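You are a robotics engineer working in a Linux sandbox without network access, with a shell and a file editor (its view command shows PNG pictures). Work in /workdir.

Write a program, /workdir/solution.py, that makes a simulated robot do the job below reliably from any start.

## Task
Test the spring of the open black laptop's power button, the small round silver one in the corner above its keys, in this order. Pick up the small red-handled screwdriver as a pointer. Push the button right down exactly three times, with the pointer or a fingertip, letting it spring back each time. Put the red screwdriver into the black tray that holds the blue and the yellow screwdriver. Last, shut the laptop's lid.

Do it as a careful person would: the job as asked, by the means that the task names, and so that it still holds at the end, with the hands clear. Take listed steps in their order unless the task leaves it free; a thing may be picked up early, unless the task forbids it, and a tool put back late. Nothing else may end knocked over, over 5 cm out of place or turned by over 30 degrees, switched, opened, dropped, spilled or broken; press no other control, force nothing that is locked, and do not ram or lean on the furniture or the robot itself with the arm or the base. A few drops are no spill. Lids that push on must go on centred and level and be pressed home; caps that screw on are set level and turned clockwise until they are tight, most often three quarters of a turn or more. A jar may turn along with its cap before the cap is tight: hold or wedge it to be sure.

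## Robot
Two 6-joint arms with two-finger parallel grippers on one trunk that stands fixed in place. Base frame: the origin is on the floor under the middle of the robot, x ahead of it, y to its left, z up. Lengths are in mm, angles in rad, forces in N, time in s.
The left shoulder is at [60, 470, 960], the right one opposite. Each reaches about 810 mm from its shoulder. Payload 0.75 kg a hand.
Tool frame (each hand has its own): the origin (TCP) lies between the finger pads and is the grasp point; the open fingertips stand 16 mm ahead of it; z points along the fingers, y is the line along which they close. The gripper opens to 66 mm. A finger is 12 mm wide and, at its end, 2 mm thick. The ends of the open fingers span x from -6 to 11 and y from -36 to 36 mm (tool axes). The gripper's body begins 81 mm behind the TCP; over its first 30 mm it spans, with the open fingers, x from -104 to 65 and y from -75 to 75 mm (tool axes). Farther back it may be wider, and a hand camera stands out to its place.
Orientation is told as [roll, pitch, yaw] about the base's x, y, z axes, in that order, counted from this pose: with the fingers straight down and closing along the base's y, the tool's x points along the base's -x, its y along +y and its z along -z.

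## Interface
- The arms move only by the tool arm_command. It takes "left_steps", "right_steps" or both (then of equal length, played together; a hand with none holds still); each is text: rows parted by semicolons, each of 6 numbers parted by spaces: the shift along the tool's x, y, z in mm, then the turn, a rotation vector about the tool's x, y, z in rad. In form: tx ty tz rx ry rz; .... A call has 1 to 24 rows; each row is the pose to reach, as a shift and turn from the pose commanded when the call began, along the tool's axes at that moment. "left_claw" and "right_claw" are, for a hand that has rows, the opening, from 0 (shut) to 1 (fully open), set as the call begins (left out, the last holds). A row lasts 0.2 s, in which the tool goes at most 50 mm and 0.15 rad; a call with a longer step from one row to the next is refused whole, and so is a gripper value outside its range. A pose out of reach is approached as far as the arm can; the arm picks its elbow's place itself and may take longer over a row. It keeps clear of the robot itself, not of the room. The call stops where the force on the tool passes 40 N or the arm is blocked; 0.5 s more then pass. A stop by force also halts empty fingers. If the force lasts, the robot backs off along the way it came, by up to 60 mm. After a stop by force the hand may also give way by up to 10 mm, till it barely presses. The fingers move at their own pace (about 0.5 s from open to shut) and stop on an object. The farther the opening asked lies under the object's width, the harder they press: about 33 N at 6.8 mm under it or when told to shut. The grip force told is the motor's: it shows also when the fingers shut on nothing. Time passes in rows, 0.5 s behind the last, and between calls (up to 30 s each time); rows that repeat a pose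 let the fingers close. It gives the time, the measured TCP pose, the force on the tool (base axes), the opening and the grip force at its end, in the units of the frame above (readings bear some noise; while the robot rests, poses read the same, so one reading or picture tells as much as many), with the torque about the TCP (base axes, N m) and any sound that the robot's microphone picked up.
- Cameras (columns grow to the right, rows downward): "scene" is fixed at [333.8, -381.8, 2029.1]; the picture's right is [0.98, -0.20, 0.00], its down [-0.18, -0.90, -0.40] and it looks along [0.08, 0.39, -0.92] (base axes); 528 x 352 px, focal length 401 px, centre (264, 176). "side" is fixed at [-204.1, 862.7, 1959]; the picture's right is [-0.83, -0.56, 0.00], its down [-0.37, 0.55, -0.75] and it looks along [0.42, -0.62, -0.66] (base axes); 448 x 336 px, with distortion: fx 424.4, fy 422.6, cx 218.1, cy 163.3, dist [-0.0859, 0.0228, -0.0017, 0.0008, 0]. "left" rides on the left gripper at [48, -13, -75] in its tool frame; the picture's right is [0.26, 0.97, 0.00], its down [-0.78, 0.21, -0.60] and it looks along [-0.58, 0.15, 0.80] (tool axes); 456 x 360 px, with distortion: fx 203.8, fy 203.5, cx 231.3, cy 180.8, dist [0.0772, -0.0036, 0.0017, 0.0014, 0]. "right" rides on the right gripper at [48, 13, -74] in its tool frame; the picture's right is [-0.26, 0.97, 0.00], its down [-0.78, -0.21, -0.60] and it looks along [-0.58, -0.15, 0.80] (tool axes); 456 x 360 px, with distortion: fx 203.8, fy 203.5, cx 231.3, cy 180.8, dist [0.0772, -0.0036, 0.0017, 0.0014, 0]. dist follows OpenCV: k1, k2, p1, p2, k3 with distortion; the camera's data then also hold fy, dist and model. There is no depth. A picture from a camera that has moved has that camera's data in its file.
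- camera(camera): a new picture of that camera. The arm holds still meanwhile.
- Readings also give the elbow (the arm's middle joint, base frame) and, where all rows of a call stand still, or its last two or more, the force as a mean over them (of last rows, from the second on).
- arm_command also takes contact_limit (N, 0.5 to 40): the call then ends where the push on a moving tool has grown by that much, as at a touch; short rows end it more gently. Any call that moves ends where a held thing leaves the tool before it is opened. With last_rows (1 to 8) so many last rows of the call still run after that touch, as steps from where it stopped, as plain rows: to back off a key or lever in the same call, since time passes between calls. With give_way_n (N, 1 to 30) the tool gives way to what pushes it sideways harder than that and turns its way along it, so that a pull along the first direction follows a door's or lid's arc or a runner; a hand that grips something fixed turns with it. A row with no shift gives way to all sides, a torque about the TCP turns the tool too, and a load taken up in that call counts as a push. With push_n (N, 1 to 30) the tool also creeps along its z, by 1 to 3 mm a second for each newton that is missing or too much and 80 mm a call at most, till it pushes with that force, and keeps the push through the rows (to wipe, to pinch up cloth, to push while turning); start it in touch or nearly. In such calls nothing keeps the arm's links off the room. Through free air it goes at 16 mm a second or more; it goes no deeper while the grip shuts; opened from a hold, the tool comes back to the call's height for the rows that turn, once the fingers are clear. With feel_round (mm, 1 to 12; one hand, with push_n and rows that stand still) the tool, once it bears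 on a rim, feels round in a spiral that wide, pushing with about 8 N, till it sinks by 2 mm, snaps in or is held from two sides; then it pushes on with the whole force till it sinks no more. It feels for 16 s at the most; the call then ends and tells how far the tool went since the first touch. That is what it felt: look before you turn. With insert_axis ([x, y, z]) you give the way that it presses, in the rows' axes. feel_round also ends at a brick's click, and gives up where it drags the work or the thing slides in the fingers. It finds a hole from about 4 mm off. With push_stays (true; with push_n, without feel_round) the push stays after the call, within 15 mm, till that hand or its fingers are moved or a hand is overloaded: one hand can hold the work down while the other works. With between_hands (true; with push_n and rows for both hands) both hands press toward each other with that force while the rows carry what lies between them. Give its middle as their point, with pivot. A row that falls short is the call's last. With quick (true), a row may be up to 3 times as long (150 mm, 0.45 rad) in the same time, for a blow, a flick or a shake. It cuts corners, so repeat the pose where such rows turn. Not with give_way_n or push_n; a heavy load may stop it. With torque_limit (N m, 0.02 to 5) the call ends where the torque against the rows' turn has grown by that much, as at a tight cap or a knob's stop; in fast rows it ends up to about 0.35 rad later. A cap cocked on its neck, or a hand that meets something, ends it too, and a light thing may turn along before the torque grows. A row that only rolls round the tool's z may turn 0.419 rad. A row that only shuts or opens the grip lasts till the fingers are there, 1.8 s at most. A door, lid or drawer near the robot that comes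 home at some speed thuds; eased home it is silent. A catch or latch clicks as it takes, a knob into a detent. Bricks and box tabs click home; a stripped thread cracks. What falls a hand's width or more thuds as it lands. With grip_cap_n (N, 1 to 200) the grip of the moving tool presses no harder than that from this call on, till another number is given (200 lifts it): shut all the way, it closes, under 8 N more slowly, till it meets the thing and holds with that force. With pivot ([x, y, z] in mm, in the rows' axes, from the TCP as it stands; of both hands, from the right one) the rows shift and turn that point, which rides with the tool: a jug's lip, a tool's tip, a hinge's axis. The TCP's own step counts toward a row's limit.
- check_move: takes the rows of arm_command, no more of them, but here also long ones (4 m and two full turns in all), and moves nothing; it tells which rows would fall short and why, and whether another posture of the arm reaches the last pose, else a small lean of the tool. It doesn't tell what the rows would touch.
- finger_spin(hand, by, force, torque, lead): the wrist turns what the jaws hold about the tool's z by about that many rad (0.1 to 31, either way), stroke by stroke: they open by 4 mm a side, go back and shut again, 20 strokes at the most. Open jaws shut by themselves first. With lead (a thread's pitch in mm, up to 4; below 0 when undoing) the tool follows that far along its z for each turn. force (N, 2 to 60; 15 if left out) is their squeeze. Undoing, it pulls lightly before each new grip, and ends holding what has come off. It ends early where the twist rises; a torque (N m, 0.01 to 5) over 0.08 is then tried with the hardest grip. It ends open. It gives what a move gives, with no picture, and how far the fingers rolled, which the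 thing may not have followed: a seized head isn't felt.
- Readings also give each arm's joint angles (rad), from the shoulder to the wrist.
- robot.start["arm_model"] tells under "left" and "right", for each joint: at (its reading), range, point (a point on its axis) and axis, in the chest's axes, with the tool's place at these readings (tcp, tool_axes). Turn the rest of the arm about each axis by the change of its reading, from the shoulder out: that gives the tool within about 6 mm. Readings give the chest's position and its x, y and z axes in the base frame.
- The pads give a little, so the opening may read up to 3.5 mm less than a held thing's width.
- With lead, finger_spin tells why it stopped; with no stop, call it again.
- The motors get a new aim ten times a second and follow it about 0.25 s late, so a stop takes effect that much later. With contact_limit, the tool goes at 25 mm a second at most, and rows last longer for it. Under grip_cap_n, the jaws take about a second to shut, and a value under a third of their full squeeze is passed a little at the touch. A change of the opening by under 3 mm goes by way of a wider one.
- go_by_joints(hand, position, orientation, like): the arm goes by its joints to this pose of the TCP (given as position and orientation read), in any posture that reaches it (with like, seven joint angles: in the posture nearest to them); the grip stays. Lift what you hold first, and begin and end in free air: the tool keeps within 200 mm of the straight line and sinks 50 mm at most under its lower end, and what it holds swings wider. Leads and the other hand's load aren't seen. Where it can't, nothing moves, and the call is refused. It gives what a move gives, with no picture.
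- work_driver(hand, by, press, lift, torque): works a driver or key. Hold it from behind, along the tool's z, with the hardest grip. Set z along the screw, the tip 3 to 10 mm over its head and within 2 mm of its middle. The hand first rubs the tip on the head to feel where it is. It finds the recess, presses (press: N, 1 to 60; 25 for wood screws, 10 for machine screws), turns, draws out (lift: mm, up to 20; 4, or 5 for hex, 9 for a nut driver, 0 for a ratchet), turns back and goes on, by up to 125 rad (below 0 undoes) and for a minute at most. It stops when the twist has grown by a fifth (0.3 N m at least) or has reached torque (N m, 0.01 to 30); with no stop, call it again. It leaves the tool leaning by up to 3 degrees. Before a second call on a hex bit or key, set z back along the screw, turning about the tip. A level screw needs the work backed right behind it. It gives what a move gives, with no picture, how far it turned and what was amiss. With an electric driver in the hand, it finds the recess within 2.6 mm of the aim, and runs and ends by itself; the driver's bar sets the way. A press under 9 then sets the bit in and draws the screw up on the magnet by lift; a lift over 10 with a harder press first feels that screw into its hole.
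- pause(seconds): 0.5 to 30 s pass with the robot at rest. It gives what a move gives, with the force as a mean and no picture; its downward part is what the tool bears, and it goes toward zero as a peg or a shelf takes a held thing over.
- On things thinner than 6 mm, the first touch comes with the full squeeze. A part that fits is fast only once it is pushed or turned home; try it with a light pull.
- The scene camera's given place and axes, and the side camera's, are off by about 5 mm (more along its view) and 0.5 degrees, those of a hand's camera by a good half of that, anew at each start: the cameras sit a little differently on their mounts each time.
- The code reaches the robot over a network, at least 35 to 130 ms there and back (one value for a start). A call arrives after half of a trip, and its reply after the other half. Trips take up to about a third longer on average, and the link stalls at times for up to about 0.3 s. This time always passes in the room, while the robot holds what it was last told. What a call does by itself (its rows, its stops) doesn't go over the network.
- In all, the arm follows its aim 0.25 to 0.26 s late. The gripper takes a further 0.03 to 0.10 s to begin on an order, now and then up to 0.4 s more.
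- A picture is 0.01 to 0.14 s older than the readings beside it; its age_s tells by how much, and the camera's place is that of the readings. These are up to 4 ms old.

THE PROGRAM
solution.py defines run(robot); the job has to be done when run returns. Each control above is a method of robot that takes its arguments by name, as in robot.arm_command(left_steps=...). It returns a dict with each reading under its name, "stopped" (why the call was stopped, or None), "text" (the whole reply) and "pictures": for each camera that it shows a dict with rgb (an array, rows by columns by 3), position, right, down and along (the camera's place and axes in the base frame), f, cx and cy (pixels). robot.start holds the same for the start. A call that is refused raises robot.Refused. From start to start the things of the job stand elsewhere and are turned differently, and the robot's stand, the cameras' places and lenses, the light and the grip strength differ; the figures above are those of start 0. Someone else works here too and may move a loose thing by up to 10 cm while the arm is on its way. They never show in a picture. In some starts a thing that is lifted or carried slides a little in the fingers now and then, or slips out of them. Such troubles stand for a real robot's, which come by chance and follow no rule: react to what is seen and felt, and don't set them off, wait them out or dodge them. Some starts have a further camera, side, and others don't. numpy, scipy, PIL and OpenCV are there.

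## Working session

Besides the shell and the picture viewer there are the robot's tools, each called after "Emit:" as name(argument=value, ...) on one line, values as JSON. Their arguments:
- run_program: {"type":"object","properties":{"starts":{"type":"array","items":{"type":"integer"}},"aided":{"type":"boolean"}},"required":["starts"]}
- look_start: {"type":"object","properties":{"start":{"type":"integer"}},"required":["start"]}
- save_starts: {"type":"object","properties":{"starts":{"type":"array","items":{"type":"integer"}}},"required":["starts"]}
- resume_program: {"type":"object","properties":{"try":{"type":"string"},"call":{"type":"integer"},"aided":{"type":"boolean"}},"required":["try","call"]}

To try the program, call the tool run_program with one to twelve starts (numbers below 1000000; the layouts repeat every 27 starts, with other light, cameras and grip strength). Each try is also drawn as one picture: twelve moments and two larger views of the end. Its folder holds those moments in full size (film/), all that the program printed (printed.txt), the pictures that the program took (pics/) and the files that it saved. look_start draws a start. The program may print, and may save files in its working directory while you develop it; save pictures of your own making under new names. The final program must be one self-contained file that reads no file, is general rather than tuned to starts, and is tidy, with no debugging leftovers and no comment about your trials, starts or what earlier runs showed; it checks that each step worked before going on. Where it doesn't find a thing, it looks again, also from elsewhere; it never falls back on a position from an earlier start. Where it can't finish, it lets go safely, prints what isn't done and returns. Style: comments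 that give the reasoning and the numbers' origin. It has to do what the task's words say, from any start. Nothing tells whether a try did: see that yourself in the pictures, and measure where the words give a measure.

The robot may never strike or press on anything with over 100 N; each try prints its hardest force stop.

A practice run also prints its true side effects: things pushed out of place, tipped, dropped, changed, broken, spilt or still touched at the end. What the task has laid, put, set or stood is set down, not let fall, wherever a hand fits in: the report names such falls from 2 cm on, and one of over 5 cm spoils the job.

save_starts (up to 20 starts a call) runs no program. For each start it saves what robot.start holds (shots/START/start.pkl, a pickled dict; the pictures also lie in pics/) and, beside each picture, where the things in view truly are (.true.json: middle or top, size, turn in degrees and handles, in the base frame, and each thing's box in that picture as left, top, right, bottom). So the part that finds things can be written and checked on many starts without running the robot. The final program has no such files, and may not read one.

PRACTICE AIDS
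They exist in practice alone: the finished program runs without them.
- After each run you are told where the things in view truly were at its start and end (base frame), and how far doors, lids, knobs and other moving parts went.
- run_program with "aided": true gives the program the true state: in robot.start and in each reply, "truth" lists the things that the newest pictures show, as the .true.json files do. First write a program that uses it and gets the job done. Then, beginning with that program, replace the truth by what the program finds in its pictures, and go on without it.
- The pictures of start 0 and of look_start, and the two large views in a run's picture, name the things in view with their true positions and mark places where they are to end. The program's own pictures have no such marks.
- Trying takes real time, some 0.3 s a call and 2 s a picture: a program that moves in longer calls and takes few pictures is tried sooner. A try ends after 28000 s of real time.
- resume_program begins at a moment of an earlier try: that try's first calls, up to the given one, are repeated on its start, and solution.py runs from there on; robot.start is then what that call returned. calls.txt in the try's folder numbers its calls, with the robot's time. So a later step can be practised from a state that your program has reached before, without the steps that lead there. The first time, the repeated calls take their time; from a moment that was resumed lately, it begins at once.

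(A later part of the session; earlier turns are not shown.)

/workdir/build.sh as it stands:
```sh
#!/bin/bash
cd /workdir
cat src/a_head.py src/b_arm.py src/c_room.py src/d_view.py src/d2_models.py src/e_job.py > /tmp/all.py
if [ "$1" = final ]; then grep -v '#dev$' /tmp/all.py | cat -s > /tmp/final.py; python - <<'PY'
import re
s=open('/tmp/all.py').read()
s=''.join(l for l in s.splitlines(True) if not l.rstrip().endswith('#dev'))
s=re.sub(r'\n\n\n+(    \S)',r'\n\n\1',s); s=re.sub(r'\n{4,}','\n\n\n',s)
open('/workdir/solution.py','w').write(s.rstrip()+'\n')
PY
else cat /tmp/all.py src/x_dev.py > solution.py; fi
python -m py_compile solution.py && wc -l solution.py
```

Emit:
run_program(starts=[0,513,10,523,14,311,220,517,519,6,20,416])

```text
start 0: the program ran to its end; ended at 1004 s after 555 calls; force stops 0; side effects: jack socket t43 tipped; driver red is still touched; picture: runs/049_start0/film.png
truly, at the start (base frame, mm): precision screwdriver middle [631.0, -293.0, 887.0], turned -150.0 degrees; screwdriver tray top [544.0, -124.0, 884.0], turned 95.0 degrees; laptop lid middle [533.0, 200.0, 1017.0], turned to 85.3 degrees (shut 0.0, open 120.0); edge connector strip middle [498.0, 391.0, 881.0], turned -114.0 degrees; scrubbing brush middle [497.0, 700.0, 922.0], turned 0.0 degrees; memory board middle [589.0, 441.0, 881.0], turned 2.0 degrees; laptop middle [434.0, 193.0, 894.0], turned -86.0 degrees; plastic offcut middle [453.0, -174.0, 922.0], turned 40.0 degrees; coax socket middle [638.0, 420.0, 885.0], turned -76.0 degrees
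truly, at the end (base frame, mm): precision screwdriver middle [473.0, 45.0, 1038.0], turned -176.0 degrees; laptop power button middle [531.0, 78.0, 906.0], slid to -0.0 (shut 0.0, open 1.0); screwdriver tray top [544.0, -124.0, 884.0], turned 95.0 degrees; laptop lid middle [532.0, 200.0, 1017.0], turned to 84.1 degrees (shut 0.0, open 120.0); precision screwdriver middle [543.0, -86.0, 891.0], turned 92.0 degrees; screwdriver tray middle [544.0, -124.0, 900.0], turned 91.0 degrees; precision screwdriver middle [544.0, -138.0, 891.0], turned 92.0 degrees; plastic offcut middle [453.0, -174.0, 922.0], turned 40.0 degrees; laptop middle [435.0, 193.0, 894.0], turned -86.0 degrees; switch board middle [665.0, -8.0, 883.0], turned -145.0 degrees; spindle motor middle [684.0, -24.0, 891.0], turned -90.0 degrees; board fragment middle [667.0, -93.0, 896.0], turned 131.0 degrees; repair mat middle [573.0, 191.0, 881.0], turned -106.0 degrees; tuner can middle [685.0, -66.0, 888.0], turned -86.0 degrees; sleeve offcut middle [666.0, 158.0, 884.0], turned -38.0 degrees; plastic offcut middle [710.0, 70.0, 884.0], turned -89.0 degrees
truly, parts that move: laptop lid turns from 0 (shut) to 120 (open) degrees: 85.3 at the start, 84.1 to 85.3 on the way, 84.1 at the end; disk eraser switch turns from -22 (shut) to 22 (open) degrees: -22 at the start, -22 to -22 on the way, -22 at the end; laptop power button slides from 0 (shut) to 1 (open) mm: -0 at the start, -0 to 1.1 on the way, -0 at the end
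Setback: again

start 513: the program ran to its end; ended at 1006 s after 500 calls; force stops 0; side effects: jack socket t43 tipped; steel bracket t56 tipped; driver red is still touched; picture: runs/049_start513/film.png
truly, at the start (base frame, mm): precision screwdriver middle [631.0, -293.0, 887.0], turned -150.0 degrees; screwdriver tray top [544.0, -124.0, 884.0], turned 95.0 degrees; laptop lid middle [533.0, 200.0, 1017.0], turned to 85.3 degrees (shut 0.0, open 120.0); edge connector strip middle [498.0, 391.0, 881.0], turned -114.0 degrees; scrubbing brush middle [497.0, 700.0, 922.0], turned 0.0 degrees; memory board middle [589.0, 441.0, 881.0], turned 2.0 degrees; laptop middle [434.0, 193.0, 894.0], turned -86.0 degrees; plastic offcut middle [453.0, -174.0, 922.0], turned 40.0 degrees; coax socket middle [638.0, 420.0, 885.0], turned -76.0 degrees
truly, at the end (base frame, mm): precision screwdriver middle [460.0, 42.0, 1039.0], turned 82.0 degrees; laptop power button middle [530.0, 77.0, 906.0], slid to -0.0 (shut 0.0, open 1.0); screwdriver tray top [544.0, -124.0, 884.0], turned 95.0 degrees; laptop lid middle [533.0, 199.0, 1017.0], turned to 84.7 degrees (shut 0.0, open 120.0); antenna lead middle [463.0, 8.0, 868.0]; precision screwdriver middle [543.0, -86.0, 891.0], turned 92.0 degrees; screwdriver tray middle [544.0, -124.0, 900.0], turned 91.0 degrees; precision screwdriver middle [544.0, -138.0, 891.0], turned 92.0 degrees; plastic offcut middle [453.0, -174.0, 922.0], turned 40.0 degrees; laptop middle [434.0, 193.0, 894.0], turned -86.0 degrees; switch board middle [665.0, -8.0, 883.0], turned -144.0 degrees; spindle motor middle [684.0, -24.0, 891.0], turned -90.0 degrees; repair mat middle [573.0, 191.0, 881.0], turned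 -106.0 degrees; board fragment middle [667.0, -93.0, 896.0], turned 131.0 degrees; tuner can middle [685.0, -66.0, 888.0], turned -86.0 degrees; sleeve offcut middle [665.0, 158.0, 884.0], turned -38.0 degrees
truly, parts that move: laptop lid turns from 0 (shut) to 120 (open) degrees: 85.3 at the start, 84.7 to 85.3 on the way, 84.7 at the end; disk eraser switch turns from -22 (shut) to 22 (open) degrees: -22 at the start, -22 to -22 on the way, -22 at the end; laptop power button slides from 0 (shut) to 1 (open) mm: -0 at the start, -0 to 1.1 on the way, -0 at the end
Setback: again
Setback: again
Setback: again
Setback: again

start 10: the program ran to its end; ended at 1008 s after 550 calls; force stops 0; side effects: jack socket t43 tipped; driver red is still touched; picture: runs/049_start10/film.png
truly, at the start (base frame, mm): precision screwdriver middle [459.0, -247.0, 887.0], turned 17.0 degrees; screwdriver tray top [532.0, -91.0, 884.0], turned -90.0 degrees; laptop lid middle [533.0, 200.0, 1017.0], turned to 85.3 degrees (shut 0.0, open 120.0); scrubbing brush middle [497.0, 700.0, 922.0], turned 0.0 degrees; memory board middle [589.0, 441.0, 881.0], turned 2.0 degrees; laptop middle [434.0, 193.0, 894.0], turned -86.0 degrees; coax socket middle [638.0, 420.0, 885.0], turned -76.0 degrees
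truly, at the end (base frame, mm): precision screwdriver middle [473.0, 39.0, 1022.0], turned 177.0 degrees; laptop power button middle [532.0, 78.0, 906.0], slid to -0.0 (shut 0.0, open 1.0); screwdriver tray top [532.0, -91.0, 884.0], turned -90.0 degrees; laptop lid middle [533.0, 201.0, 1017.0], turned to 84.3 degrees (shut 0.0, open 120.0); antenna lead middle [463.0, 8.0, 868.0]; screwdriver tray middle [532.0, -91.0, 900.0], turned -93.0 degrees; precision screwdriver middle [533.0, -77.0, 891.0], turned -93.0 degrees; plastic offcut middle [627.0, -49.0, 922.0], turned -145.0 degrees; precision screwdriver middle [530.0, -129.0, 891.0], turned -93.0 degrees; switch board middle [665.0, -8.0, 883.0], turned -145.0 degrees; laptop middle [436.0, 194.0, 894.0], turned -86.0 degrees; spindle motor middle [684.0, -24.0, 891.0], turned -90.0 degrees; board fragment middle [667.0, -93.0, 896.0], turned 131.0 degrees; tuner can middle [685.0, -66.0, 888.0], turned -86.0 degrees; repair mat middle [573.0, 191.0, 881.0], turned -105.0 degrees; capacitor middle [693.0, -87.0, 885.0], turned 83.0 degrees
truly, parts that move: laptop lid turns from 0 (shut) to 120 (open) degrees: 85.3 at the start, 84.3 to 85.3 on the way, 84.3 at the end; laptop power button slides from 0 (shut) to 1 (open) mm: -0 at the start, -0 to 1.1 on the way, -0 at the end
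Setback: again

start 523: the program ran to its end; ended at 176 s after 67 calls; force stops 0; side effects: driver red on the floor; picture: runs/049_start523/film.png
truly, at the start (base frame, mm): precision screwdriver middle [459.0, -247.0, 887.0], turned 17.0 degrees; screwdriver tray top [532.0, -91.0, 884.0], turned -90.0 degrees; laptop lid middle [533.0, 200.0, 1017.0], turned to 85.3 degrees (shut 0.0, open 120.0); edge connector strip middle [498.0, 391.0, 881.0], turned -114.0 degrees; scrubbing brush middle [497.0, 700.0, 922.0], turned 0.0 degrees; memory board middle [589.0, 441.0, 881.0], turned 2.0 degrees; laptop middle [434.0, 193.0, 894.0], turned -86.0 degrees; coax socket middle [638.0, 420.0, 885.0], turned -76.0 degrees
truly, at the end (base frame, mm): laptop power button middle [529.0, 77.0, 906.0], slid to -0.0 (shut 0.0, open 1.0); screwdriver tray top [532.0, -91.0, 884.0], turned -90.0 degrees; laptop lid middle [533.0, 200.0, 1017.0], turned to 85.3 degrees (shut 0.0, open 120.0); screwdriver tray middle [532.0, -91.0, 900.0], turned -93.0 degrees; precision screwdriver middle [533.0, -77.0, 891.0], turned -93.0 degrees; precision screwdriver middle [530.0, -129.0, 891.0], turned -93.0 degrees; plastic offcut middle [627.0, -49.0, 922.0], turned -145.0 degrees; board fragment middle [667.0, -93.0, 896.0], turned 131.0 degrees; antenna lead middle [463.0, 8.0, 868.0]; tuner can middle [685.0, -66.0, 888.0], turned -86.0 degrees; switch board middle [665.0, -7.0, 884.0], turned -146.0 degrees; spindle motor middle [684.0, -24.0, 891.0], turned -90.0 degrees; capacitor middle [693.0, -87.0, 885.0], turned 83.0 degrees; plastic gear middle [717.0, -95.0, 892.0], turned -91.0 degrees; board fragment middle [717.0, -65.0, 884.0],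 turned 103.0 degrees; choke coil middle [736.0, -133.0, 883.0], turned 98.0 degrees
truly, parts that move: laptop lid turns from 0 (shut) to 120 (open) degrees: 85.3 at the start, 85.3 to 85.3 on the way, 85.3 at the end; laptop power button slides from 0 (shut) to 1 (open) mm: -0 at the start, -0 to -0 on the way, -0 at the end
Setback: the red screwdriver has slipped out of the fingers
Traceback (most recent call last):
  File "solution.py", line 1753, in run
    try: job.run()
         ~~~~~~~^^
  File "solution.py", line 1646, in run
    self.persist(self.right, self.use_driver, 12, "the red screwdriver does not stay put")
    ~~~~~~~~~~~~^^^^^^^^^^^^^^^^^^^^^^^^^^^^^^^^^^^^^^^^^^^^^^^^^^^^^^^^^^^^^^^^^^^^^^^^^^
  File "solution.py", line 1605, in persist
    if step():
       ~~~~^^
  File "solution.py", line 1629, in use_driver
    self.pick_up()
    ~~~~~~~~~~~~^^
  File "solution.py", line 1311, in pick_up
    self.driver = self.find(DRIVER, self.driver)
                  ~~~~~~~~~^^^^^^^^^^^^^^^^^^^^^
  File "solution.py", line 1114, in find
    raise Trouble(f"{thing.name} is nowhere to be seen")
<run_path>.Trouble: the red screwdriver is nowhere to be seen

start 14: the program ran to its end; ended at 204 s after 74 calls; force stops 0; side effects: driver red on the floor; picture: runs/049_start14/film.png
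truly, at the start (base frame, mm): precision screwdriver middle [511.0, -308.0, 887.0], turned 29.0 degrees; screwdriver tray top [509.0, -101.0, 884.0], turned 103.0 degrees; laptop lid middle [533.0, 200.0, 1017.0], turned to 85.3 degrees (shut 0.0, open 120.0); edge connector strip middle [498.0, 391.0, 881.0], turned -114.0 degrees; scrubbing brush middle [497.0, 700.0, 922.0], turned 0.0 degrees; memory board middle [589.0, 441.0, 881.0], turned 2.0 degrees; laptop middle [434.0, 193.0, 894.0], turned -86.0 degrees; plastic offcut middle [427.0, -164.0, 922.0], turned 48.0 degrees; coax socket middle [638.0, 420.0, 885.0], turned -76.0 degrees
truly, at the end (base frame, mm): precision screwdriver middle [-251.0, -1034.0, 7.0], turned -166.0 degrees; screwdriver tray top [509.0, -101.0, 884.0], turned 103.0 degrees; laptop lid middle [533.0, 200.0, 1017.0], turned to 85.3 degrees (shut 0.0, open 120.0); screwdriver tray middle [509.0, -101.0, 900.0], turned 100.0 degrees; board fragment middle [667.0, -93.0, 896.0], turned 131.0 degrees; switch board middle [665.0, -7.0, 884.0], turned -146.0 degrees; spindle motor middle [684.0, -24.0, 891.0], turned -90.0 degrees; precision screwdriver middle [502.0, -64.0, 891.0], turned 100.0 degrees; tuner can middle [685.0, -66.0, 888.0], turned -86.0 degrees; precision screwdriver middle [511.0, -115.0, 891.0], turned 100.0 degrees; capacitor middle [693.0, -87.0, 885.0], turned 83.0 degrees; antenna lead middle [463.0, 8.0, 868.0]; board fragment middle [717.0, -65.0, 884.0], turned 103.0 degrees; plastic gear middle [717.0, -95.0, 892.0], turned -91.0 degrees; screening can middle [717.0, -95.0, 884.0], turned -91.0 degrees; bare circuit board middle [743.0, 16.0, 886.0], turned -112.0 degrees
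truly, parts that move: laptop lid turns from 0 (shut) to 120 (open) degrees: 85.3 at the start, 85.3 to 85.3 on the way, 85.3 at the end; laptop power button slides from 0 (shut) to 1 (open) mm: -0 at the start, -0 to -0 on the way, -0 at the end
Setback: the red screwdriver has slipped out of the fingers
Traceback (most recent call last):
  File "solution.py", line 1753, in run
    try: job.run()
         ~~~~~~~^^
  File "solution.py", line 1646, in run
    self.persist(self.right, self.use_driver, 12, "the red screwdriver does not stay put")
    ~~~~~~~~~~~~^^^^^^^^^^^^^^^^^^^^^^^^^^^^^^^^^^^^^^^^^^^^^^^^^^^^^^^^^^^^^^^^^^^^^^^^^^
  File "solution.py", line 1605, in persist
    if step():
       ~~~~^^
  File "solution.py", line 1629, in use_driver
    self.pick_up()
    ~~~~~~~~~~~~^^
  File "solution.py", line 1311, in pick_up
    self.driver = self.find(DRIVER, self.driver)
                  ~~~~~~~~~^^^^^^^^^^^^^^^^^^^^^
  File "solution.py", line 1114, in find
    raise Trouble(f"{thing.name} is nowhere to be seen")
<run_path>.Trouble: the red screwdriver is nowhere to be seen

start 311: the program ran to its end; ended at 992 s after 522 calls; force stops 0; side effects: jack socket t43 tipped; driver red is still touched; picture: runs/049_start311/film.png
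truly, at the start (base frame, mm): precision screwdriver middle [511.0, -308.0, 887.0], turned 29.0 degrees; screwdriver tray top [509.0, -101.0, 884.0], turned 103.0 degrees; laptop lid middle [533.0, 200.0, 1017.0], turned to 85.3 degrees (shut 0.0, open 120.0); edge connector strip middle [498.0, 391.0, 881.0], turned -114.0 degrees; scrubbing brush middle [497.0, 700.0, 922.0], turned 0.0 degrees; memory board middle [589.0, 441.0, 881.0], turned 2.0 degrees; laptop middle [434.0, 193.0, 894.0], turned -86.0 degrees; plastic offcut middle [427.0, -164.0, 922.0], turned 48.0 degrees; coax socket middle [638.0, 420.0, 885.0], turned -76.0 degrees
truly, at the end (base frame, mm): precision screwdriver middle [479.0, 46.0, 1047.0], turned -13.0 degrees; laptop power button middle [532.0, 79.0, 906.0], slid to -0.0 (shut 0.0, open 1.0); screwdriver tray top [509.0, -101.0, 884.0], turned 103.0 degrees; laptop lid middle [533.0, 201.0, 1017.0], turned to 84.5 degrees (shut 0.0, open 120.0); precision screwdriver middle [502.0, -64.0, 891.0], turned 100.0 degrees; antenna lead middle [443.0, 14.0, 870.0]; screwdriver tray middle [509.0, -101.0, 900.0], turned 100.0 degrees; precision screwdriver middle [511.0, -115.0, 891.0], turned 100.0 degrees; plastic offcut middle [427.0, -164.0, 922.0], turned 48.0 degrees; laptop middle [435.0, 194.0, 894.0], turned -86.0 degrees; switch board middle [665.0, -8.0, 883.0], turned -145.0 degrees; spindle motor middle [684.0, -24.0, 891.0], turned -90.0 degrees; board fragment middle [667.0, -93.0, 896.0], turned 131.0 degrees; repair mat middle [573.0, 191.0, 881.0], turned -106.0 degrees; tuner can middle [685.0, -66.0, 888.0], turned -86.0 degrees; plastic offcut middle [710.0, 70.0, 884.0], turned -89.0 degrees
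truly, parts that move: laptop lid turns from 0 (shut) to 120 (open) degrees: 85.3 at the start, 84.5 to 85.3 on the way, 84.5 at the end; laptop power button slides from 0 (shut) to 1 (open) mm: -0 at the start, -0 to 1.1 on the way, -0 at the end; disk eraser switch turns from -22 (shut) to 22 (open) degrees: -22 at the start, -22 to -22 on the way, -22 at the end
Setback: again
Setback: the red screwdriver has slipped out of the fingers
Setback: again
Setback: again

start 220: the program ran to its end; ended at 881 s after 476 calls; force stops 0; side effects: jack socket t43 tipped; driver red is still touched; picture: runs/049_start220/film.png
truly, at the start (base frame, mm): precision screwdriver middle [705.0, -350.0, 887.0], turned 44.0 degrees; screwdriver tray top [532.0, -191.0, 884.0], turned -90.0 degrees; laptop lid middle [533.0, 100.0, 1017.0], turned to 85.3 degrees (shut 0.0, open 120.0); scrubbing brush middle [497.0, 600.0, 922.0], turned 0.0 degrees; vice screw bar middle [335.0, 790.0, 926.0], turned to 0.0 degrees (shut 0.0, open -200.0); vice jaw middle [410.0, 790.0, 950.0], slid to 0.0 (shut 0.0, open 80.0); memory board middle [589.0, 341.0, 881.0], turned 2.0 degrees; precision screwdriver middle [530.0, -229.0, 891.0], turned -93.0 degrees
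truly, at the end (base frame, mm): precision screwdriver middle [467.0, -54.0, 1025.0], turned 175.0 degrees; laptop power button middle [529.0, -23.0, 906.0], slid to -0.0 (shut 0.0, open 1.0); screwdriver tray top [532.0, -191.0, 884.0], turned -90.0 degrees; laptop lid middle [532.0, 99.0, 1017.0], turned to 84.7 degrees (shut 0.0, open 120.0); screwdriver tray middle [532.0, -191.0, 900.0], turned -93.0 degrees; precision screwdriver middle [533.0, -177.0, 891.0], turned -93.0 degrees; plastic offcut middle [627.0, -149.0, 922.0], turned -145.0 degrees; precision screwdriver middle [530.0, -229.0, 891.0], turned -93.0 degrees; laptop middle [434.0, 93.0, 894.0], turned -86.0 degrees; switch board middle [665.0, -108.0, 883.0], turned -145.0 degrees; spindle motor middle [684.0, -124.0, 891.0], turned -90.0 degrees; board fragment middle [667.0, -193.0, 896.0], turned 131.0 degrees; repair mat middle [572.0, 91.0, 881.0], turned -106.0 degrees; tuner can middle [685.0, -166.0, 888.0], turned -86.0 degrees; plastic offcut middle [710.0, -30.0, 884.0], turned -89.0 degrees; sleeve offcut middle [665.0, 58.0, 884.0], turned -38.0 degrees
truly, parts that move: laptop lid turns from 0 (shut) to 120 (open) degrees: 85.3 at the start, 84.7 to 85.3 on the way, 84.7 at the end; vice screw bar turns from 0 (shut) to -200 (open) degrees: 0 at the start, 0 to 0 on the way, 0 at the end; vice jaw slides from 0 (shut) to 80 (open) mm: 0 at the start, 0 to 0 on the way, 0 at the end; laptop power button slides from 0 (shut) to 1 (open) mm: -0 at the start, -0 to 1.1 on the way, -0 at the end; disk eraser switch turns from -22 (shut) to 22 (open) degrees: -22 at the start, -22 to -22 on the way, -22 at the end
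Setback: again
Setback: again
Setback: again

start 517: the program ran to its end; ended at 1008 s after 576 calls; force stops 0; side effects: jack socket t43 tipped; driver red is still touched; picture: runs/049_start517/film.png
truly, at the start (base frame, mm): precision screwdriver middle [705.0, -350.0, 887.0], turned 44.0 degrees; screwdriver tray top [532.0, -191.0, 884.0], turned -90.0 degrees; laptop lid middle [533.0, 100.0, 1017.0], turned to 85.3 degrees (shut 0.0, open 120.0); scrubbing brush middle [497.0, 600.0, 922.0], turned 0.0 degrees; vice screw bar middle [335.0, 790.0, 926.0], turned to 0.0 degrees (shut 0.0, open -200.0); vice jaw middle [410.0, 790.0, 950.0], slid to 0.0 (shut 0.0, open 80.0); memory board middle [589.0, 341.0, 881.0], turned 2.0 degrees; precision screwdriver middle [530.0, -229.0, 891.0], turned -93.0 degrees
truly, at the end (base frame, mm): precision screwdriver middle [465.0, -54.0, 1026.0], turned 62.0 degrees; laptop power button middle [530.0, -22.0, 906.0], slid to -0.0 (shut 0.0, open 1.0); screwdriver tray top [532.0, -191.0, 884.0], turned -90.0 degrees; laptop lid middle [531.0, 100.0, 1017.0], turned to 84.1 degrees (shut 0.0, open 120.0); screwdriver tray middle [532.0, -191.0, 900.0], turned -93.0 degrees; precision screwdriver middle [533.0, -177.0, 891.0], turned -93.0 degrees; plastic offcut middle [627.0, -149.0, 922.0], turned -145.0 degrees; precision screwdriver middle [530.0, -229.0, 891.0], turned -93.0 degrees; laptop middle [434.0, 94.0, 894.0], turned -86.0 degrees; switch board middle [665.0, -108.0, 883.0], turned -145.0 degrees; spindle motor middle [684.0, -124.0, 891.0], turned -90.0 degrees; repair mat middle [572.0, 91.0, 881.0], turned -106.0 degrees; board fragment middle [667.0, -193.0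, 896.0], turned 131.0 degrees; tuner can middle [685.0, -166.0, 888.0], turned -86.0 degrees; sleeve offcut middle [665.0, 58.0, 884.0], turned -38.0 degrees; plastic offcut middle [710.0, -30.0, 884.0], turned -89.0 degrees
truly, parts that move: laptop lid turns from 0 (shut) to 120 (open) degrees: 85.3 at the start, 84.1 to 85.3 on the way, 84.1 at the end; vice screw bar turns from 0 (shut) to -200 (open) degrees: 0 at the start, 0 to 0 on the way, 0 at the end; vice jaw slides from 0 (shut) to 80 (open) mm: 0 at the start, 0 to 0 on the way, 0 at the end; laptop power button slides from 0 (shut) to 1 (open) mm: -0 at the start, -0 to 1.1 on the way, -0 at the end

start 519: the program ran to its end; ended at 987 s after 528 calls; force stops 0; side effects: jack socket t43 tipped; steel bracket t56 tipped; driver red is still touched; picture: runs/049_start519/film.png
truly, at the start (base frame, mm): precision screwdriver middle [508.0, -284.0, 887.0], turned -48.0 degrees; screwdriver tray top [482.0, -141.0, 884.0], turned -90.0 degrees; laptop lid middle [483.0, 150.0, 1017.0], turned to 85.3 degrees (shut 0.0, open 120.0); scrubbing brush middle [447.0, 650.0, 922.0], turned 0.0 degrees; memory board middle [539.0, 391.0, 881.0], turned 2.0 degrees; coax socket middle [588.0, 370.0, 885.0], turned -76.0 degrees; coax socket middle [610.0, 388.0, 885.0], turned -38.0 degrees; coax socket middle [603.0, 349.0, 885.0], turned -76.0 degrees; laptop middle [384.0, 143.0, 894.0], turned -86.0 degrees; coax socket middle [618.0, 369.0, 885.0], turned -22.0 degrees; vice jaw middle [360.0, 840.0, 950.0], slid to 0.0 (shut 0.0, open 80.0); coax socket middle [639.0, 410.0, 885.0], turned -140.0 degrees; vice screw bar middle [285.0, 840.0, 926.0], turned to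 0.0 degrees (shut 0.0, open -200.0); plastic offcut middle [653.0, 405.0, 891.0], turned -76.0 degrees; precision screwdriver middle [480.0, -179.0, 891.0], turned -93.0 degrees; board fragment middle [650.0, -450.0, 884.0], turned -90.0 degrees
truly, at the end (base frame, mm): precision screwdriver middle [442.0, 3.0, 1033.0], turned -142.0 degrees; laptop power button middle [482.0, 27.0, 906.0], slid to -0.0 (shut 0.0, open 1.0); screwdriver tray top [482.0, -141.0, 884.0], turned -90.0 degrees; laptop lid middle [484.0, 150.0, 1017.0], turned to 84.4 degrees (shut 0.0, open 120.0); antenna lead middle [413.0, -42.0, 868.0]; screwdriver tray middle [482.0, -141.0, 900.0], turned -93.0 degrees; precision screwdriver middle [483.0, -127.0, 891.0], turned -93.0 degrees; plastic offcut middle [577.0, -99.0, 922.0], turned -145.0 degrees; precision screwdriver middle [480.0, -179.0, 891.0], turned -93.0 degrees; switch board middle [615.0, -58.0, 883.0], turned -144.0 degrees; laptop middle [386.0, 143.0, 894.0], turned -86.0 degrees; spindle motor middle [634.0, -74.0, 891.0], turned -90.0 degrees; board fragment middle [617.0, -143.0, 896.0], turned 131.0 degrees; repair mat middle [524.0, 141.0, 881.0], turned -105.0 degrees; tuner can middle [635.0, -116.0, 888.0], turned -86.0 degrees; plastic offcut middle [660.0, 20.0, 884.0], turned -89.0 degrees
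truly, parts that move: laptop lid turns from 0 (shut) to 120 (open) degrees: 85.3 at the start, 84.4 to 85.3 on the way, 84.4 at the end; vice jaw slides from 0 (shut) to 80 (open) mm: 0 at the start, 0 to 0 on the way, 0 at the end; vice screw bar turns from 0 (shut) to -200 (open) degrees: 0 at the start, 0 to 0 on the way, 0 at the end; laptop power button slides from 0 (shut) to 1 (open) mm: -0 at the start, -0 to 1.1 on the way, -0 at the end
Setback: again
Setback: the red screwdriver has slipped out of the fingers

start 6: the program ran to its end; ended at 934 s after 516 calls; force stops 0; side effects: jack socket t43 tipped; driver red is still touched; picture: runs/049_start6/film.png
truly, at the start (base frame, mm): precision screwdriver middle [508.0, -284.0, 887.0], turned -48.0 degrees; screwdriver tray top [482.0, -141.0, 884.0], turned -90.0 degrees; laptop lid middle [483.0, 150.0, 1017.0], turned to 85.3 degrees (shut 0.0, open 120.0); scrubbing brush middle [447.0, 650.0, 922.0], turned 0.0 degrees; memory board middle [539.0, 391.0, 881.0], turned 2.0 degrees; coax socket middle [588.0, 370.0, 885.0], turned -76.0 degrees; coax socket middle [610.0, 388.0, 885.0], turned -38.0 degrees; coax socket middle [603.0, 349.0, 885.0], turned -76.0 degrees; laptop middle [384.0, 143.0, 894.0], turned -86.0 degrees; coax socket middle [618.0, 369.0, 885.0], turned -22.0 degrees; vice jaw middle [360.0, 840.0, 950.0], slid to 0.0 (shut 0.0, open 80.0); coax socket middle [639.0, 410.0, 885.0], turned -140.0 degrees; vice screw bar middle [285.0, 840.0, 926.0], turned to 0.0 degrees (shut 0.0, open -200.0); plastic offcut middle [653.0, 405.0, 891.0], turned -76.0 degrees; precision screwdriver middle [480.0, -179.0, 891.0], turned -93.0 degrees; board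 fragment middle [650.0, -450.0, 884.0], turned -90.0 degrees
truly, at the end (base frame, mm): precision screwdriver middle [442.0, 2.0, 1034.0], turned -94.0 degrees; laptop power button middle [483.0, 28.0, 906.0], slid to -0.0 (shut 0.0, open 1.0); screwdriver tray top [482.0, -141.0, 884.0], turned -90.0 degrees; laptop lid middle [484.0, 151.0, 1017.0], turned to 84.3 degrees (shut 0.0, open 120.0); antenna lead middle [413.0, -42.0, 868.0]; screwdriver tray middle [482.0, -141.0, 900.0], turned -93.0 degrees; precision screwdriver middle [483.0, -127.0, 891.0], turned -93.0 degrees; plastic offcut middle [577.0, -99.0, 922.0], turned -145.0 degrees; precision screwdriver middle [480.0, -179.0, 891.0], turned -93.0 degrees; switch board middle [616.0, -58.0, 883.0], turned -145.0 degrees; laptop middle [386.0, 144.0, 894.0], turned -86.0 degrees; spindle motor middle [634.0, -74.0, 891.0], turned -90.0 degrees; board fragment middle [617.0, -143.0, 896.0], turned 131.0 degrees; repair mat middle [524.0, 141.0, 881.0], turned -105.0 degrees; tuner can middle [635.0, -116.0, 888.0], turned -86.0 degrees; capacitor middle [643.0, -137.0, 885.0], turned 83.0 degrees
truly, parts that move: laptop lid turns from 0 (shut) to 120 (open) degrees: 85.3 at the start, 84.3 to 85.3 on the way, 84.3 at the end; vice jaw slides from 0 (shut) to 80 (open) mm: 0 at the start, 0 to 0 on the way, 0 at the end; vice screw bar turns from 0 (shut) to -200 (open) degrees: 0 at the start, 0 to 0 on the way, 0 at the end; laptop power button slides from 0 (shut) to 1 (open) mm: -0 at the start, -0 to 1.1 on the way, -0 at the end
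Setback: again

start 20: the program ran to its end; ended at 1008 s after 572 calls; force stops 0; side effects: jack socket t43 tipped; steel bracket t56 tipped; driver red is still touched; picture: runs/049_start20/film.png
truly, at the start (base frame, mm): precision screwdriver middle [546.0, -345.0, 887.0], turned -113.0 degrees; screwdriver tray top [520.0, -213.0, 884.0], turned -71.0 degrees; laptop lid middle [533.0, 100.0, 1017.0], turned to 85.3 degrees (shut 0.0, open 120.0); scrubbing brush middle [497.0, 600.0, 922.0], turned 0.0 degrees; vice screw bar middle [335.0, 790.0, 926.0], turned to 0.0 degrees (shut 0.0, open -200.0); vice jaw middle [410.0, 790.0, 950.0], slid to 0.0 (shut 0.0, open 80.0); memory board middle [589.0, 341.0, 881.0], turned 2.0 degrees; screwdriver tray middle [520.0, -213.0, 900.0], turned -75.0 degrees; precision screwdriver middle [530.0, -250.0, 891.0], turned -74.0 degrees
truly, at the end (base frame, mm): precision screwdriver middle [461.0, -53.0, 1029.0], turned 172.0 degrees; laptop power button middle [530.0, -22.0, 906.0], slid to -0.0 (shut 0.0, open 1.0); screwdriver tray top [520.0, -213.0, 884.0], turned -71.0 degrees; laptop lid middle [531.0, 101.0, 1017.0], turned to 83.9 degrees (shut 0.0, open 120.0); plastic offcut middle [596.0, -143.0, 922.0], turned -126.0 degrees; precision screwdriver middle [516.0, -200.0, 891.0], turned -74.0 degrees; screwdriver tray middle [520.0, -213.0, 900.0], turned -75.0 degrees; precision screwdriver middle [530.0, -250.0, 891.0], turned -74.0 degrees; laptop middle [434.0, 94.0, 894.0], turned -86.0 degrees; switch board middle [665.0, -108.0, 883.0], turned -145.0 degrees; spindle motor middle [684.0, -124.0, 891.0], turned -90.0 degrees; repair mat middle [572.0, 91.0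, 881.0], turned -106.0 degrees; board fragment middle [667.0, -193.0, 896.0], turned 131.0 degrees; tuner can middle [685.0, -166.0, 888.0], turned -86.0 degrees; sleeve offcut middle [665.0, 59.0, 884.0], turned -38.0 degrees; plastic offcut middle [710.0, -30.0, 884.0], turned -89.0 degrees
truly, parts that move: laptop lid turns from 0 (shut) to 120 (open) degrees: 85.3 at the start, 83.9 to 85.3 on the way, 83.9 at the end; vice screw bar turns from 0 (shut) to -200 (open) degrees: 0 at the start, 0 to 0 on the way, 0 at the end; vice jaw slides from 0 (shut) to 80 (open) mm: 0 at the start, 0 to 0 on the way, 0 at the end; disk eraser switch turns from -22 (shut) to 22 (open) degrees: -22 at the start, -22 to -22 on the way, -22 at the end; laptop power button slides from 0 (shut) to 1 (open) mm: -0 at the start, -0 to 1.1 on the way, -0 at the end

start 416: the program ran to its end; ended at 1025 s after 485 calls; force stops 0; side effects: jack socket t43 tipped; driver red on the floor; picture: runs/049_start416/film.png
truly, at the start (base frame, mm): precision screwdriver middle [483.0, -377.0, 887.0], turned 97.0 degrees; screwdriver tray top [532.0, -241.0, 884.0], turned -90.0 degrees; laptop lid middle [533.0, 50.0, 1017.0], turned to 85.3 degrees (shut 0.0, open 120.0); scrubbing brush middle [497.0, 550.0, 922.0], turned 0.0 degrees; vice screw bar middle [335.0, 740.0, 926.0], turned to 0.0 degrees (shut 0.0, open -200.0); vice jaw middle [410.0, 740.0, 950.0], slid to 0.0 (shut 0.0, open 80.0); precision screwdriver middle [530.0, -279.0, 891.0], turned -93.0 degrees; screwdriver tray middle [532.0, -241.0, 900.0], turned -93.0 degrees; memory board middle [589.0, 291.0, 881.0], turned 2.0 degrees; precision screwdriver middle [533.0, -227.0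, 891.0], turned -93.0 degrees; spray bottle trigger middle [645.0, 748.0, 1105.0], turned to -0.0 degrees (shut 0.0, open 20.0)
truly, at the end (base frame, mm): laptop power button middle [530.0, -72.0, 906.0], slid to -0.0 (shut 0.0, open 1.0); laptop lid middle [532.0, 50.0, 1017.0], turned to 84.7 degrees (shut 0.0, open 120.0); plastic offcut middle [627.0, -199.0, 922.0], turned -145.0 degrees; precision screwdriver middle [533.0, -227.0, 891.0], turned -93.0 degrees; screwdriver tray middle [532.0, -241.0, 900.0], turned -93.0 degrees; precision screwdriver middle [530.0, -279.0, 891.0], turned -93.0 degrees; board fragment middle [667.0, -243.0, 896.0], turned 131.0 degrees; antenna lead middle [463.0, -142.0, 868.0]; spindle motor middle [684.0, -174.0, 891.0], turned -90.0 degrees; switch board middle [665.0, -158.0, 883.0], turned -145.0 degrees; tuner can middle [685.0, -216.0, 888.0], turned -86.0 degrees; capacitor middle [693.0, -237.0, 885.0], turned 83.0 degrees; plastic gear middle [717.0, -245.0, 892.0], turned -91.0 degrees; board fragment middle [717.0, -215.0, 884.0], turned 103.0 degrees; screening can middle [717.0, -245.0, 884.0], turned -91.0 degrees; bare circuit board middle [743.0, -134.0, 886.0], turned -112.0 degrees
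truly, parts that move: laptop lid turns from 0 (shut) to 120 (open) degrees: 85.3 at the start, 84.7 to 85.3 on the way, 84.7 at the end; vice screw bar turns from 0 (shut) to -200 (open) degrees: 0 at the start, 0 to 0 on the way, 0 at the end; vice jaw slides from 0 (shut) to 80 (open) mm: 0 at the start, 0 to 0 on the way, 0 at the end; spray bottle trigger turns from 0 (shut) to 20 (open) degrees: -0 at the start, -0 to -0 on the way, -0 at the end; laptop power button slides from 0 (shut) to 1 (open) mm: -0 at the start, -0 to 1.1 on the way, -0 at the end
Setback: again
Setback: again
Setback: again
Setback: the red screwdriver has slipped out of the fingers
Traceback (most recent call last):
  File "solution.py", line 1753, in run
    try: job.run()
         ~~~~~~~^^
  File "solution.py", line 1646, in run
    self.persist(self.right, self.use_driver, 12, "the red screwdriver does not stay put")
    ~~~~~~~~~~~~^^^^^^^^^^^^^^^^^^^^^^^^^^^^^^^^^^^^^^^^^^^^^^^^^^^^^^^^^^^^^^^^^^^^^^^^^^
  File "solution.py", line 1605, in persist
    if step():
       ~~~~^^
  File "solution.py", line 1629, in use_driver
    self.pick_up()
    ~~~~~~~~~~~~^^
  File "solution.py", line 1311, in pick_up
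    self.driver = self.find(DRIVER, self.driver)
                  ~~~~~~~~~^^^^^^^^^^^^^^^^^^^^^
  File "solution.py", line 1114, in find
    raise Trouble(f"{thing.name} is nowhere to be seen")
<run_path>.Trouble: the red screwdriver is nowhere to be seen
```

```bash
cd /workdir && cat > t69.py <<'E'
import glob,sys,numpy as np
fs=sorted(f for p in sys.argv[1:] for f in glob.glob('runs/%s*/strokes.txt'%p))
As=[np.loadtxt(f,ndmin=2) for f in fs]
print([(f.split('/')[1][9:],len(a)) for f,a in zip(fs,As)])
A=np.vstack([np.c_[a,np.full(len(a),int(f.split('/')[1][9:]))] for f,a in zip(fs,As) if len(a)])
np.set_printoptions(suppress=True,linewidth=200,precision=2)
for v in np.unique(A[:,2]):
    s=A[:,2]==v; print(int(v),s.sum(),'down',np.bincount(A[s,7].astype(int),minlength=3),'up',np.bincount(A[s,8].astype(int),minlength=2),'F',np.percentile(A[s,9],[1,10,50,90]))
B=A[(A[:,7]+A[:,8]>1)|(A[:,8]>0)]
for b in B[np.argsort(B[:,2],kind='stable')]: print(*[('%g'%x) for x in np.delete(b,1)])
E
python t69.py 049
```

```text
[('0', 134), ('10', 113), ('20', 166), ('220', 72), ('311', 88), ('416', 80), ('513', 66), ('517', 154), ('519', 128), ('6', 120)]
0 141 down [  0 136   4   1] up [141   0] F [1.81 2.32 2.86 3.51]
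1 140 down [  0 138   2] up [139   1] F [1.89 2.28 2.94 3.41]
2 141 down [  0 138   3] up [139   1   1] F [1.57 2.3  2.96 3.53]
3 141 down [  0 141   0] up [140   1] F [1.68 2.24 2.9  3.54]
4 139 down [  0 138   1] up [139   0] F [1.67 2.31 2.85 3.21]
5 139 down [  0 136   1   1   1] up [138   0   0   0   1] F [2.   2.39 2.85 3.15]
6 141 down [  0 138   3] up [140   1] F [1.85 2.27 2.81 3.22]
7 139 down [  0 137   2] up [139   0] F [1.81 2.2  2.71 3.12]
1 0 -1.3 -0 5.7 -26.8 2 0 3.01 -2.2 -0.6 -2 0.1 0.27 220
14 0 -1.3 -3.1 6 -28 2 0 3.59 -1.8 -4.2 -1.5 2.5 0.22 311
37 0 -1.7 1.3 12.1 -26.5 2 0 3.46 -3.8 2.6 -1.8 3.4 0.21 311
15 0 -0.7 -1.1 9.2 -24.1 3 0 2.64 -0.9 -4 -4.6 2.8 0.29 416
5 0 1.4 -1 10.4 -36.2 2 0 2.87 -0.8 -1.2 -4.7 -0 0.22 513
82 1 1.2 0.7 13.1 -30.3 1 1 3.41 -0.1 0.5 -0.7 9 0.21 0
10 1 -1.7 -0.1 9.4 -25.9 2 0 3.06 -1.2 -0.2 -1.7 2.5 0.21 311
20 1 -2.1 -2.3 8 -25.7 2 0 2.9 -2 -3.1 -2.2 3.9 0.26 519
25 2 0.6 -1.1 7 -29.2 2 0 2.53 2.5 -1 -1.4 3 0.21 311
7 2 0.6 -2 7 -29.6 2 1 2.98 -1.9 -2.2 -4.9 0.3 0.22 513
54 2 -2.9 -1.2 10.3 -24.7 2 0 3.08 -3.6 -2 -1.4 2.4 0.26 519
16 2 -2 -1.2 8.1 -24.8 1 2 3.57 -2.4 -2.8 -0.9 3.9 0.26 519
5 3 1.2 -1.2 7.7 -38.7 1 1 2.46 0.8 -0 -2.2 -0.1 0.22 513
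29 4 -0 -1.2 13.2 2.6 2 0 2.49 0.6 -0.3 -0.9 1.3 0.26 6
27 5 -2.5 -0.3 8.4 -27.5 2 0 3.02 -3.7 0.6 -1.2 2.8 0.21 10
17 5 -1.7 -2.6 9.6 -25.3 4 4 3.04 -1.7 -3.4 -1.6 3.9 0.26 519
14 5 -1.1 -1.8 10.7 -29.5 3 0 2.92 -0.1 -2.7 -1.9 1.3 0.26 6
12 6 -2.1 -1.6 7.4 -27.6 1 1 3.07 -1.6 -2.8 -1.5 2.5 0.22 311
30 6 0.2 1.7 14.8 -32.5 2 0 2.31 -1.9 0.7 -1.4 3 0.21 311
95 6 -0.7 0 8.1 -25.9 2 0 3.26 -1.4 -0.5 -0.6 5.7 0.26 519
13 6 -2.2 -0.8 7 -26.1 2 0 2.79 -0.5 -2.7 -1.3 1.3 0.26 6
17 7 1.8 -0.6 7.3 -30.5 2 0 2.92 2.4 -1.9 -1.2 2.8 0.21 311
9 7 -3.9 -1.2 10.4 2.9 2 0 2.39 -1.9 -0.2 -1.8 1.6 0.22 513
```

```bash
cd /workdir && ./build.sh final >/dev/null; for r in 523 14 416 311 519; do echo "== $r"; n=$(grep -n "left the\|held thing le" runs/049_start$r/notes.txt | head -1 | cut -d: -f1); [ -z "$n" ] && n=$(grep -n "slipped" runs/049_start$r/notes.txt | head -1 | cut -d: -f1); sed -n "$((n-6)),$((n+3))p" runs/049_start$r/notes.txt | cut -c1-190; done
```

```text
== 523
[22] down t=60 at [ 448.5 -208.7  895.6] err [ 0.2 -1.4 -0.8] ang 0.6 qerr [ 0  5 -7 -3  8  4] bias [-1  1 -6  1 -3  0] F [-2.6, -2.4, 11.4] gap 30.0
[24] shut t=63 at [ 448.2 -208.7  895.6] err [-0.1 -1.4 -0.8] ang 0.4 qerr [-2  4 -3 -2  6 -3] bias [-1  1 -6  1 -3  0] F [13.8, 9.1, 5.1] gap 12.0
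[26]    held 0.60 [35.5  0.2 11.6] [-0.  -2.5] [60. 60.]
[28] sight the laptop 0.60 2.19 fixed [521.2  76.8 905. ] 4.15
[28] pointer (64 25 -35 10.29)
[28] travel right 3 9.81 [ 458.3  -35.9 1011.3]
[29]    !! stopped in row 10 (right hand): the held thing left the tool; the commanded pose is now the measured one ['heard: thud, thud']
[29] SETBACK the red screwdriver has slipped out of the fingers False [ 365.3 -263.2 1021.2]
[33] sight the red screwdriver 0.31 0.59 fixed [ 619.6 -149.1  886.3] -154.61
[33] look_at [ 451.6 -216.8  886.7] 330 75 0
== 14
[21] down t=58 at [ 488.9 -270.4  896.7] err [-1.1 -1.4 -0.5] ang 0.4 qerr [-1  1  1 -2  4  3] bias [-1 -2 -1  2 -4 -3] F [-12.1, -7.0, 4.6] gap 30.0
[23] shut t=61 at [ 488.8 -270.4  897. ] err [-1.2 -1.4 -0.2] ang 0.5 qerr [-1  1 -1 -2  6  3] bias [-1 -2 -1  2 -4 -3] F [6.2, 3.0, 0.5] gap 12.2
[25]    held 0.62 [34.9  0.2  9. ] [0.5 1.2] [62. 62.]
[27] sight the laptop 0.43 1.63 fixed [540.6  77.  905. ] 3.26
[27] pointer (43 34 -50 10.00)
[27] travel right 3 2.69 [ 445.3   11.7 1024. ]
[28]    !! stopped in row 11 (right hand): the held thing left the tool; the commanded pose is now the measured one ['heard: thud, thud, thud']
[28] SETBACK the red screwdriver has slipped out of the fingers False [ 406.3 -305.4 1019.9]
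[32] sight the red screwdriver 0.25 0.47 fixed [ 428.  -175.3  886.3] 8.31
[32] look_at [ 494.9 -277.7  887.5] 330 75 0
== 416
[31] down t=805 at [ 432.1 -381.3  896.7] err [-0.6 -1.   0.6] ang 0.5 qerr [ 1  2 -5 -7  9  7] bias [-2  6 -8 -1  3  1] F [-8.9, -1.8, 14.3] gap 29.2
[33] shut t=808 at [ 431.4 -381.4  896.7] err [-1.3 -1.1  0.6] ang 0.6 qerr [ 0  2 -5 -3 13  5] bias [-2  6 -8 -1  3  1] F [11.2, 4.0, 1.4] gap 12.0
[35]    held 0.58 [32.9 -0.5 10.4] [0.4 0.2] [58. 58.]
[37] sight the laptop 0.56 2.07 fixed [532.3 -66.  905. ] 3.58
[37] pointer (61 25 -35 11.27)
[37] travel right 3 -0.50 [ 463.1 -174.9 1008.6]
[38]    !! stopped in row 20 (right hand): the held thing left the tool; the commanded pose is now the measured one ['heard: thud, thud']
[38] SETBACK the red screwdriver has slipped out of the fingers False [ 434.2 -259.5  995.3]
[42] sight the red screwdriver 0.21 0.41 fixed [ 436.4 -294.   886.3] 13.48
[42] look_at [ 442.7 -379.3  886.4] 330 75 0
== 311
[32] down t=210 at [ 527.8 -338.2  896.6] err [-1.6  0.4 -1.5] ang 0.9 qerr [-1  4  0  7  4  8] bias [ 0 -2 -4  1  0  2] F [-0.2, -1.2, 8.3] gap 29.8
[34] shut t=214 at [ 527.7 -339.4  896.9] err [-1.7 -0.8 -1.2] ang 1.0 qerr [-2  2  0  7  7  6] bias [ 0 -2 -4  1  0  2] F [4.2, 2.0, 0.0] gap 12.1
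[36]    held 0.64 [35.3 -1.2  9.2] [-0.4 -0.6] [64. 64.]
[38] sight the laptop 0.52 1.93 fixed [530.1  65.8 905. ] 3.59
[38] pointer (40 34 -50 10.53)
[38] travel right 3 1.02 [ 430.7    5.3 1023.3]
[39]    !! stopped in row 20 (right hand): the held thing left the tool; the commanded pose is now the measured one []
[39] SETBACK the red screwdriver has slipped out of the fingers False [ 514.9 -124.3 1005.9]
[43] sight the red screwdriver 0.66 1.27 fixed [ 557.2 -247.6  886.3] 80.40
[43]    grip True (35.00 -5 0 0 30.00 25.74)
== 519
[29] down t=704 at [ 475.  -309.2  896.8] err [-0.9 -1.2 -0.6] ang 0.4 qerr [-2  4 -4  2  9 -2] bias [-1 -1  0  3 -3 -2] F [-9.9, -3.6, 10.3] gap 29.6
[31] shut t=707 at [ 474.9 -309.6  896.9] err [-1.  -1.6 -0.5] ang 0.4 qerr [-2  4 -2  0  9 -2] bias [-1 -1  0  3 -3 -2] F [9.2, 4.1, 1.5] gap 11.9
[33]    held 0.61 [32.5 -1.2 11.3] [ 0.1 -1.8] [61. 61.]
[35] sight the laptop 0.56 2.08 fixed [496.3  30.8 905. ] 4.23
[35] pointer (61 31 -20 7.54)
[35] travel right 4 8.40 [ 437.9  -73.1 1024.1]
[36]    !! stopped in row 10 (right hand): the held thing left the tool; the commanded pose is now the measured one []
[36] SETBACK the red screwdriver has slipped out of the fingers False [ 475.  -236.6  969.3]
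[40] sight the red screwdriver 0.68 1.51 fixed [ 448.4 -317.8  886.3] 41.97
[40]    grip True (35.00 0 0 0 30.00 26.00)
```

```bash
cd /workdir && python - <<'E'
import glob,numpy as np
np.set_printoptions(suppress=True,linewidth=200,precision=2)
R=[]
for f in sorted(glob.glob('runs/049*/strokes.txt')):
    a=np.loadtxt(f,ndmin=2); d=a[:,7]+a[:,8]>1
    print(f[14:18],len(a),d.sum(),'end mean',a[:,10:13].mean(0),'sd',a[:,10:13].std(0),'dbl',a[d,10:13].mean(0) if d.any() else '')
    R.append(a)
A=np.vstack(R); D=A[:,7]+A[:,8]>1
def rate(name,x,edges):
    print(name,[(lo,'%d/%d'%(D[(x>=lo)&(x<hi)].sum(),((x>=lo)&(x<hi)).sum())) for lo,hi in zip(edges,edges[1:])])
rate('x',A[:,10],[-9,-3,-2,-1,0,1,9]); rate('y',A[:,11],[-9,-3,-2,-1,0,1,9]); rate('z',A[:,12],[-9,-3,-2,-1.5,-1,-.5,0,9])
rate('h',A[:,5],[0,7,8,9,10,12,14,30]); rate('F',A[:,9],[0,2,2.5,3,3.5,9]); rate('r',np.hypot(A[:,10],A[:,11]),[0,1,2,3,4,9])
rate('k',A[:,0],[0,3,8,16,32,64,200])
E
grep -h "pointer (" runs/049_start{311,519,513,6,20,517,0,10}/notes.txt | awk '{print $3,$4,$5,$6}' | tr '\n' '|'
```

```text
0/st 134 1 end mean [-1.55 -0.15 -1.41] sd [1.33 1.32 0.55] dbl [-0.1  0.5 -0.7]
10/s 113 1 end mean [-1.06 -0.45 -1.34] sd [1.6  1.54 0.34] dbl [-3.7  0.6 -1.2]
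20/s 166 0 end mean [-0.83 -1.07 -1.37] sd [1.32 1.37 0.24] dbl 
220/ 72 1 end mean [-0.99 -0.73 -2.03] sd [1.54 1.43 0.66] dbl [-2.2 -0.6 -2. ]
311/ 88 7 end mean [-0.47 -0.71 -1.7 ] sd [1.46 1.6  1.02] dbl [-0.77 -0.97 -1.5 ]
416/ 80 1 end mean [-0.35 -0.7  -1.46] sd [1.47 1.35 0.54] dbl [-0.9 -4.  -4.6]
513/ 66 4 end mean [-1.62  0.09 -2.01] sd [1.38 1.32 1.09] dbl [-0.95 -0.9  -3.4 ]
517/ 154 0 end mean [-1.35 -0.9  -1.44] sd [1.43 1.27 0.2 ] dbl 
519/ 128 5 end mean [-0.49 -1.5  -1.33] sd [1.53 1.4  0.36] dbl [-2.22 -2.36 -1.34]
6/st 120 3 end mean [-0.3  -1.32 -1.06] sd [1.31 1.34 0.28] dbl [-0.   -1.9  -1.37]
x [(-9, '3/85'), (-3, '2/170'), (-2, '9/279'), (-1, '5/255'), (0, '2/208'), (1, '2/124')]
y [(-9, '4/76'), (-3, '5/163'), (-2, '3/231'), (-1, '6/296'), (0, '4/233'), (1, '1/122')]
z [(-9, '3/19'), (-3, '2/84'), (-2, '6/253'), (-1.5, '8/584'), (-1, '4/150'), (-0.5, '0/26'), (0, '0/5')]
h [(0, '2/75'), (7, '6/152'), (8, '4/173'), (9, '3/195'), (10, '4/266'), (12, '3/187'), (14, '1/73')]
F [(0, '0/36'), (2, '4/188'), (2.5, '8/511'), (3, '9/322'), (3.5, '2/64')]
r [(0, '3/177'), (1, '4/344'), (2, '6/339'), (3, '6/203'), (4, '4/58')]
k [(0, '1/78'), (3, '3/130'), (8, '7/162'), (16, '8/216'), (32, '2/247'), (64, '2/288')]
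(43 34 -50 10.34)|(43 34 -50 9.23)|(40 34 -50 10.53)|(58 34 -25 9.32)|(52 34 -35 11.48)|(58 37 -25 10.30)|(49 37 -30 11.01)|(58 34 -25 10.15)|(58 34 -25 10.07)|(61 28 -25 7.48)|(61 31 -20 6.31)|(61 31 -20 7.54)|(61 31 -20 7.16)|(61 31 -20 6.06)|(70 25 -50 11.93)|(70 25 -50 11.63)|(61 28 -25 9.95)|(64 25 -40 10.94)|(61 31 -25 10.33)|(61 28 -30 10.88)|(67 25 -40 11.36)|(70 25 -50 12.31)|(55 31 -35 10.63)|(61 28 -35 9.85)|(61 34 -25 7.96)|(61 34 -25 8.32)|(61 34 -20 7.23)|(61 34 -20 4.55)|(61 25 -35 10.43)|(61 25 -35 10.61)|(64 25 -40 10.87)|(61 25 -35 10.93)|(70 25 -45 12.55)|(70 25 -45 12.37)|(61 31 -25 9.99)|(61 28 -30 11.05)|(64 25 -35 10.53)|(64 25 -35 11.20)|(67 25 -35 9.96)|(64 25 -35 10.58)|
```

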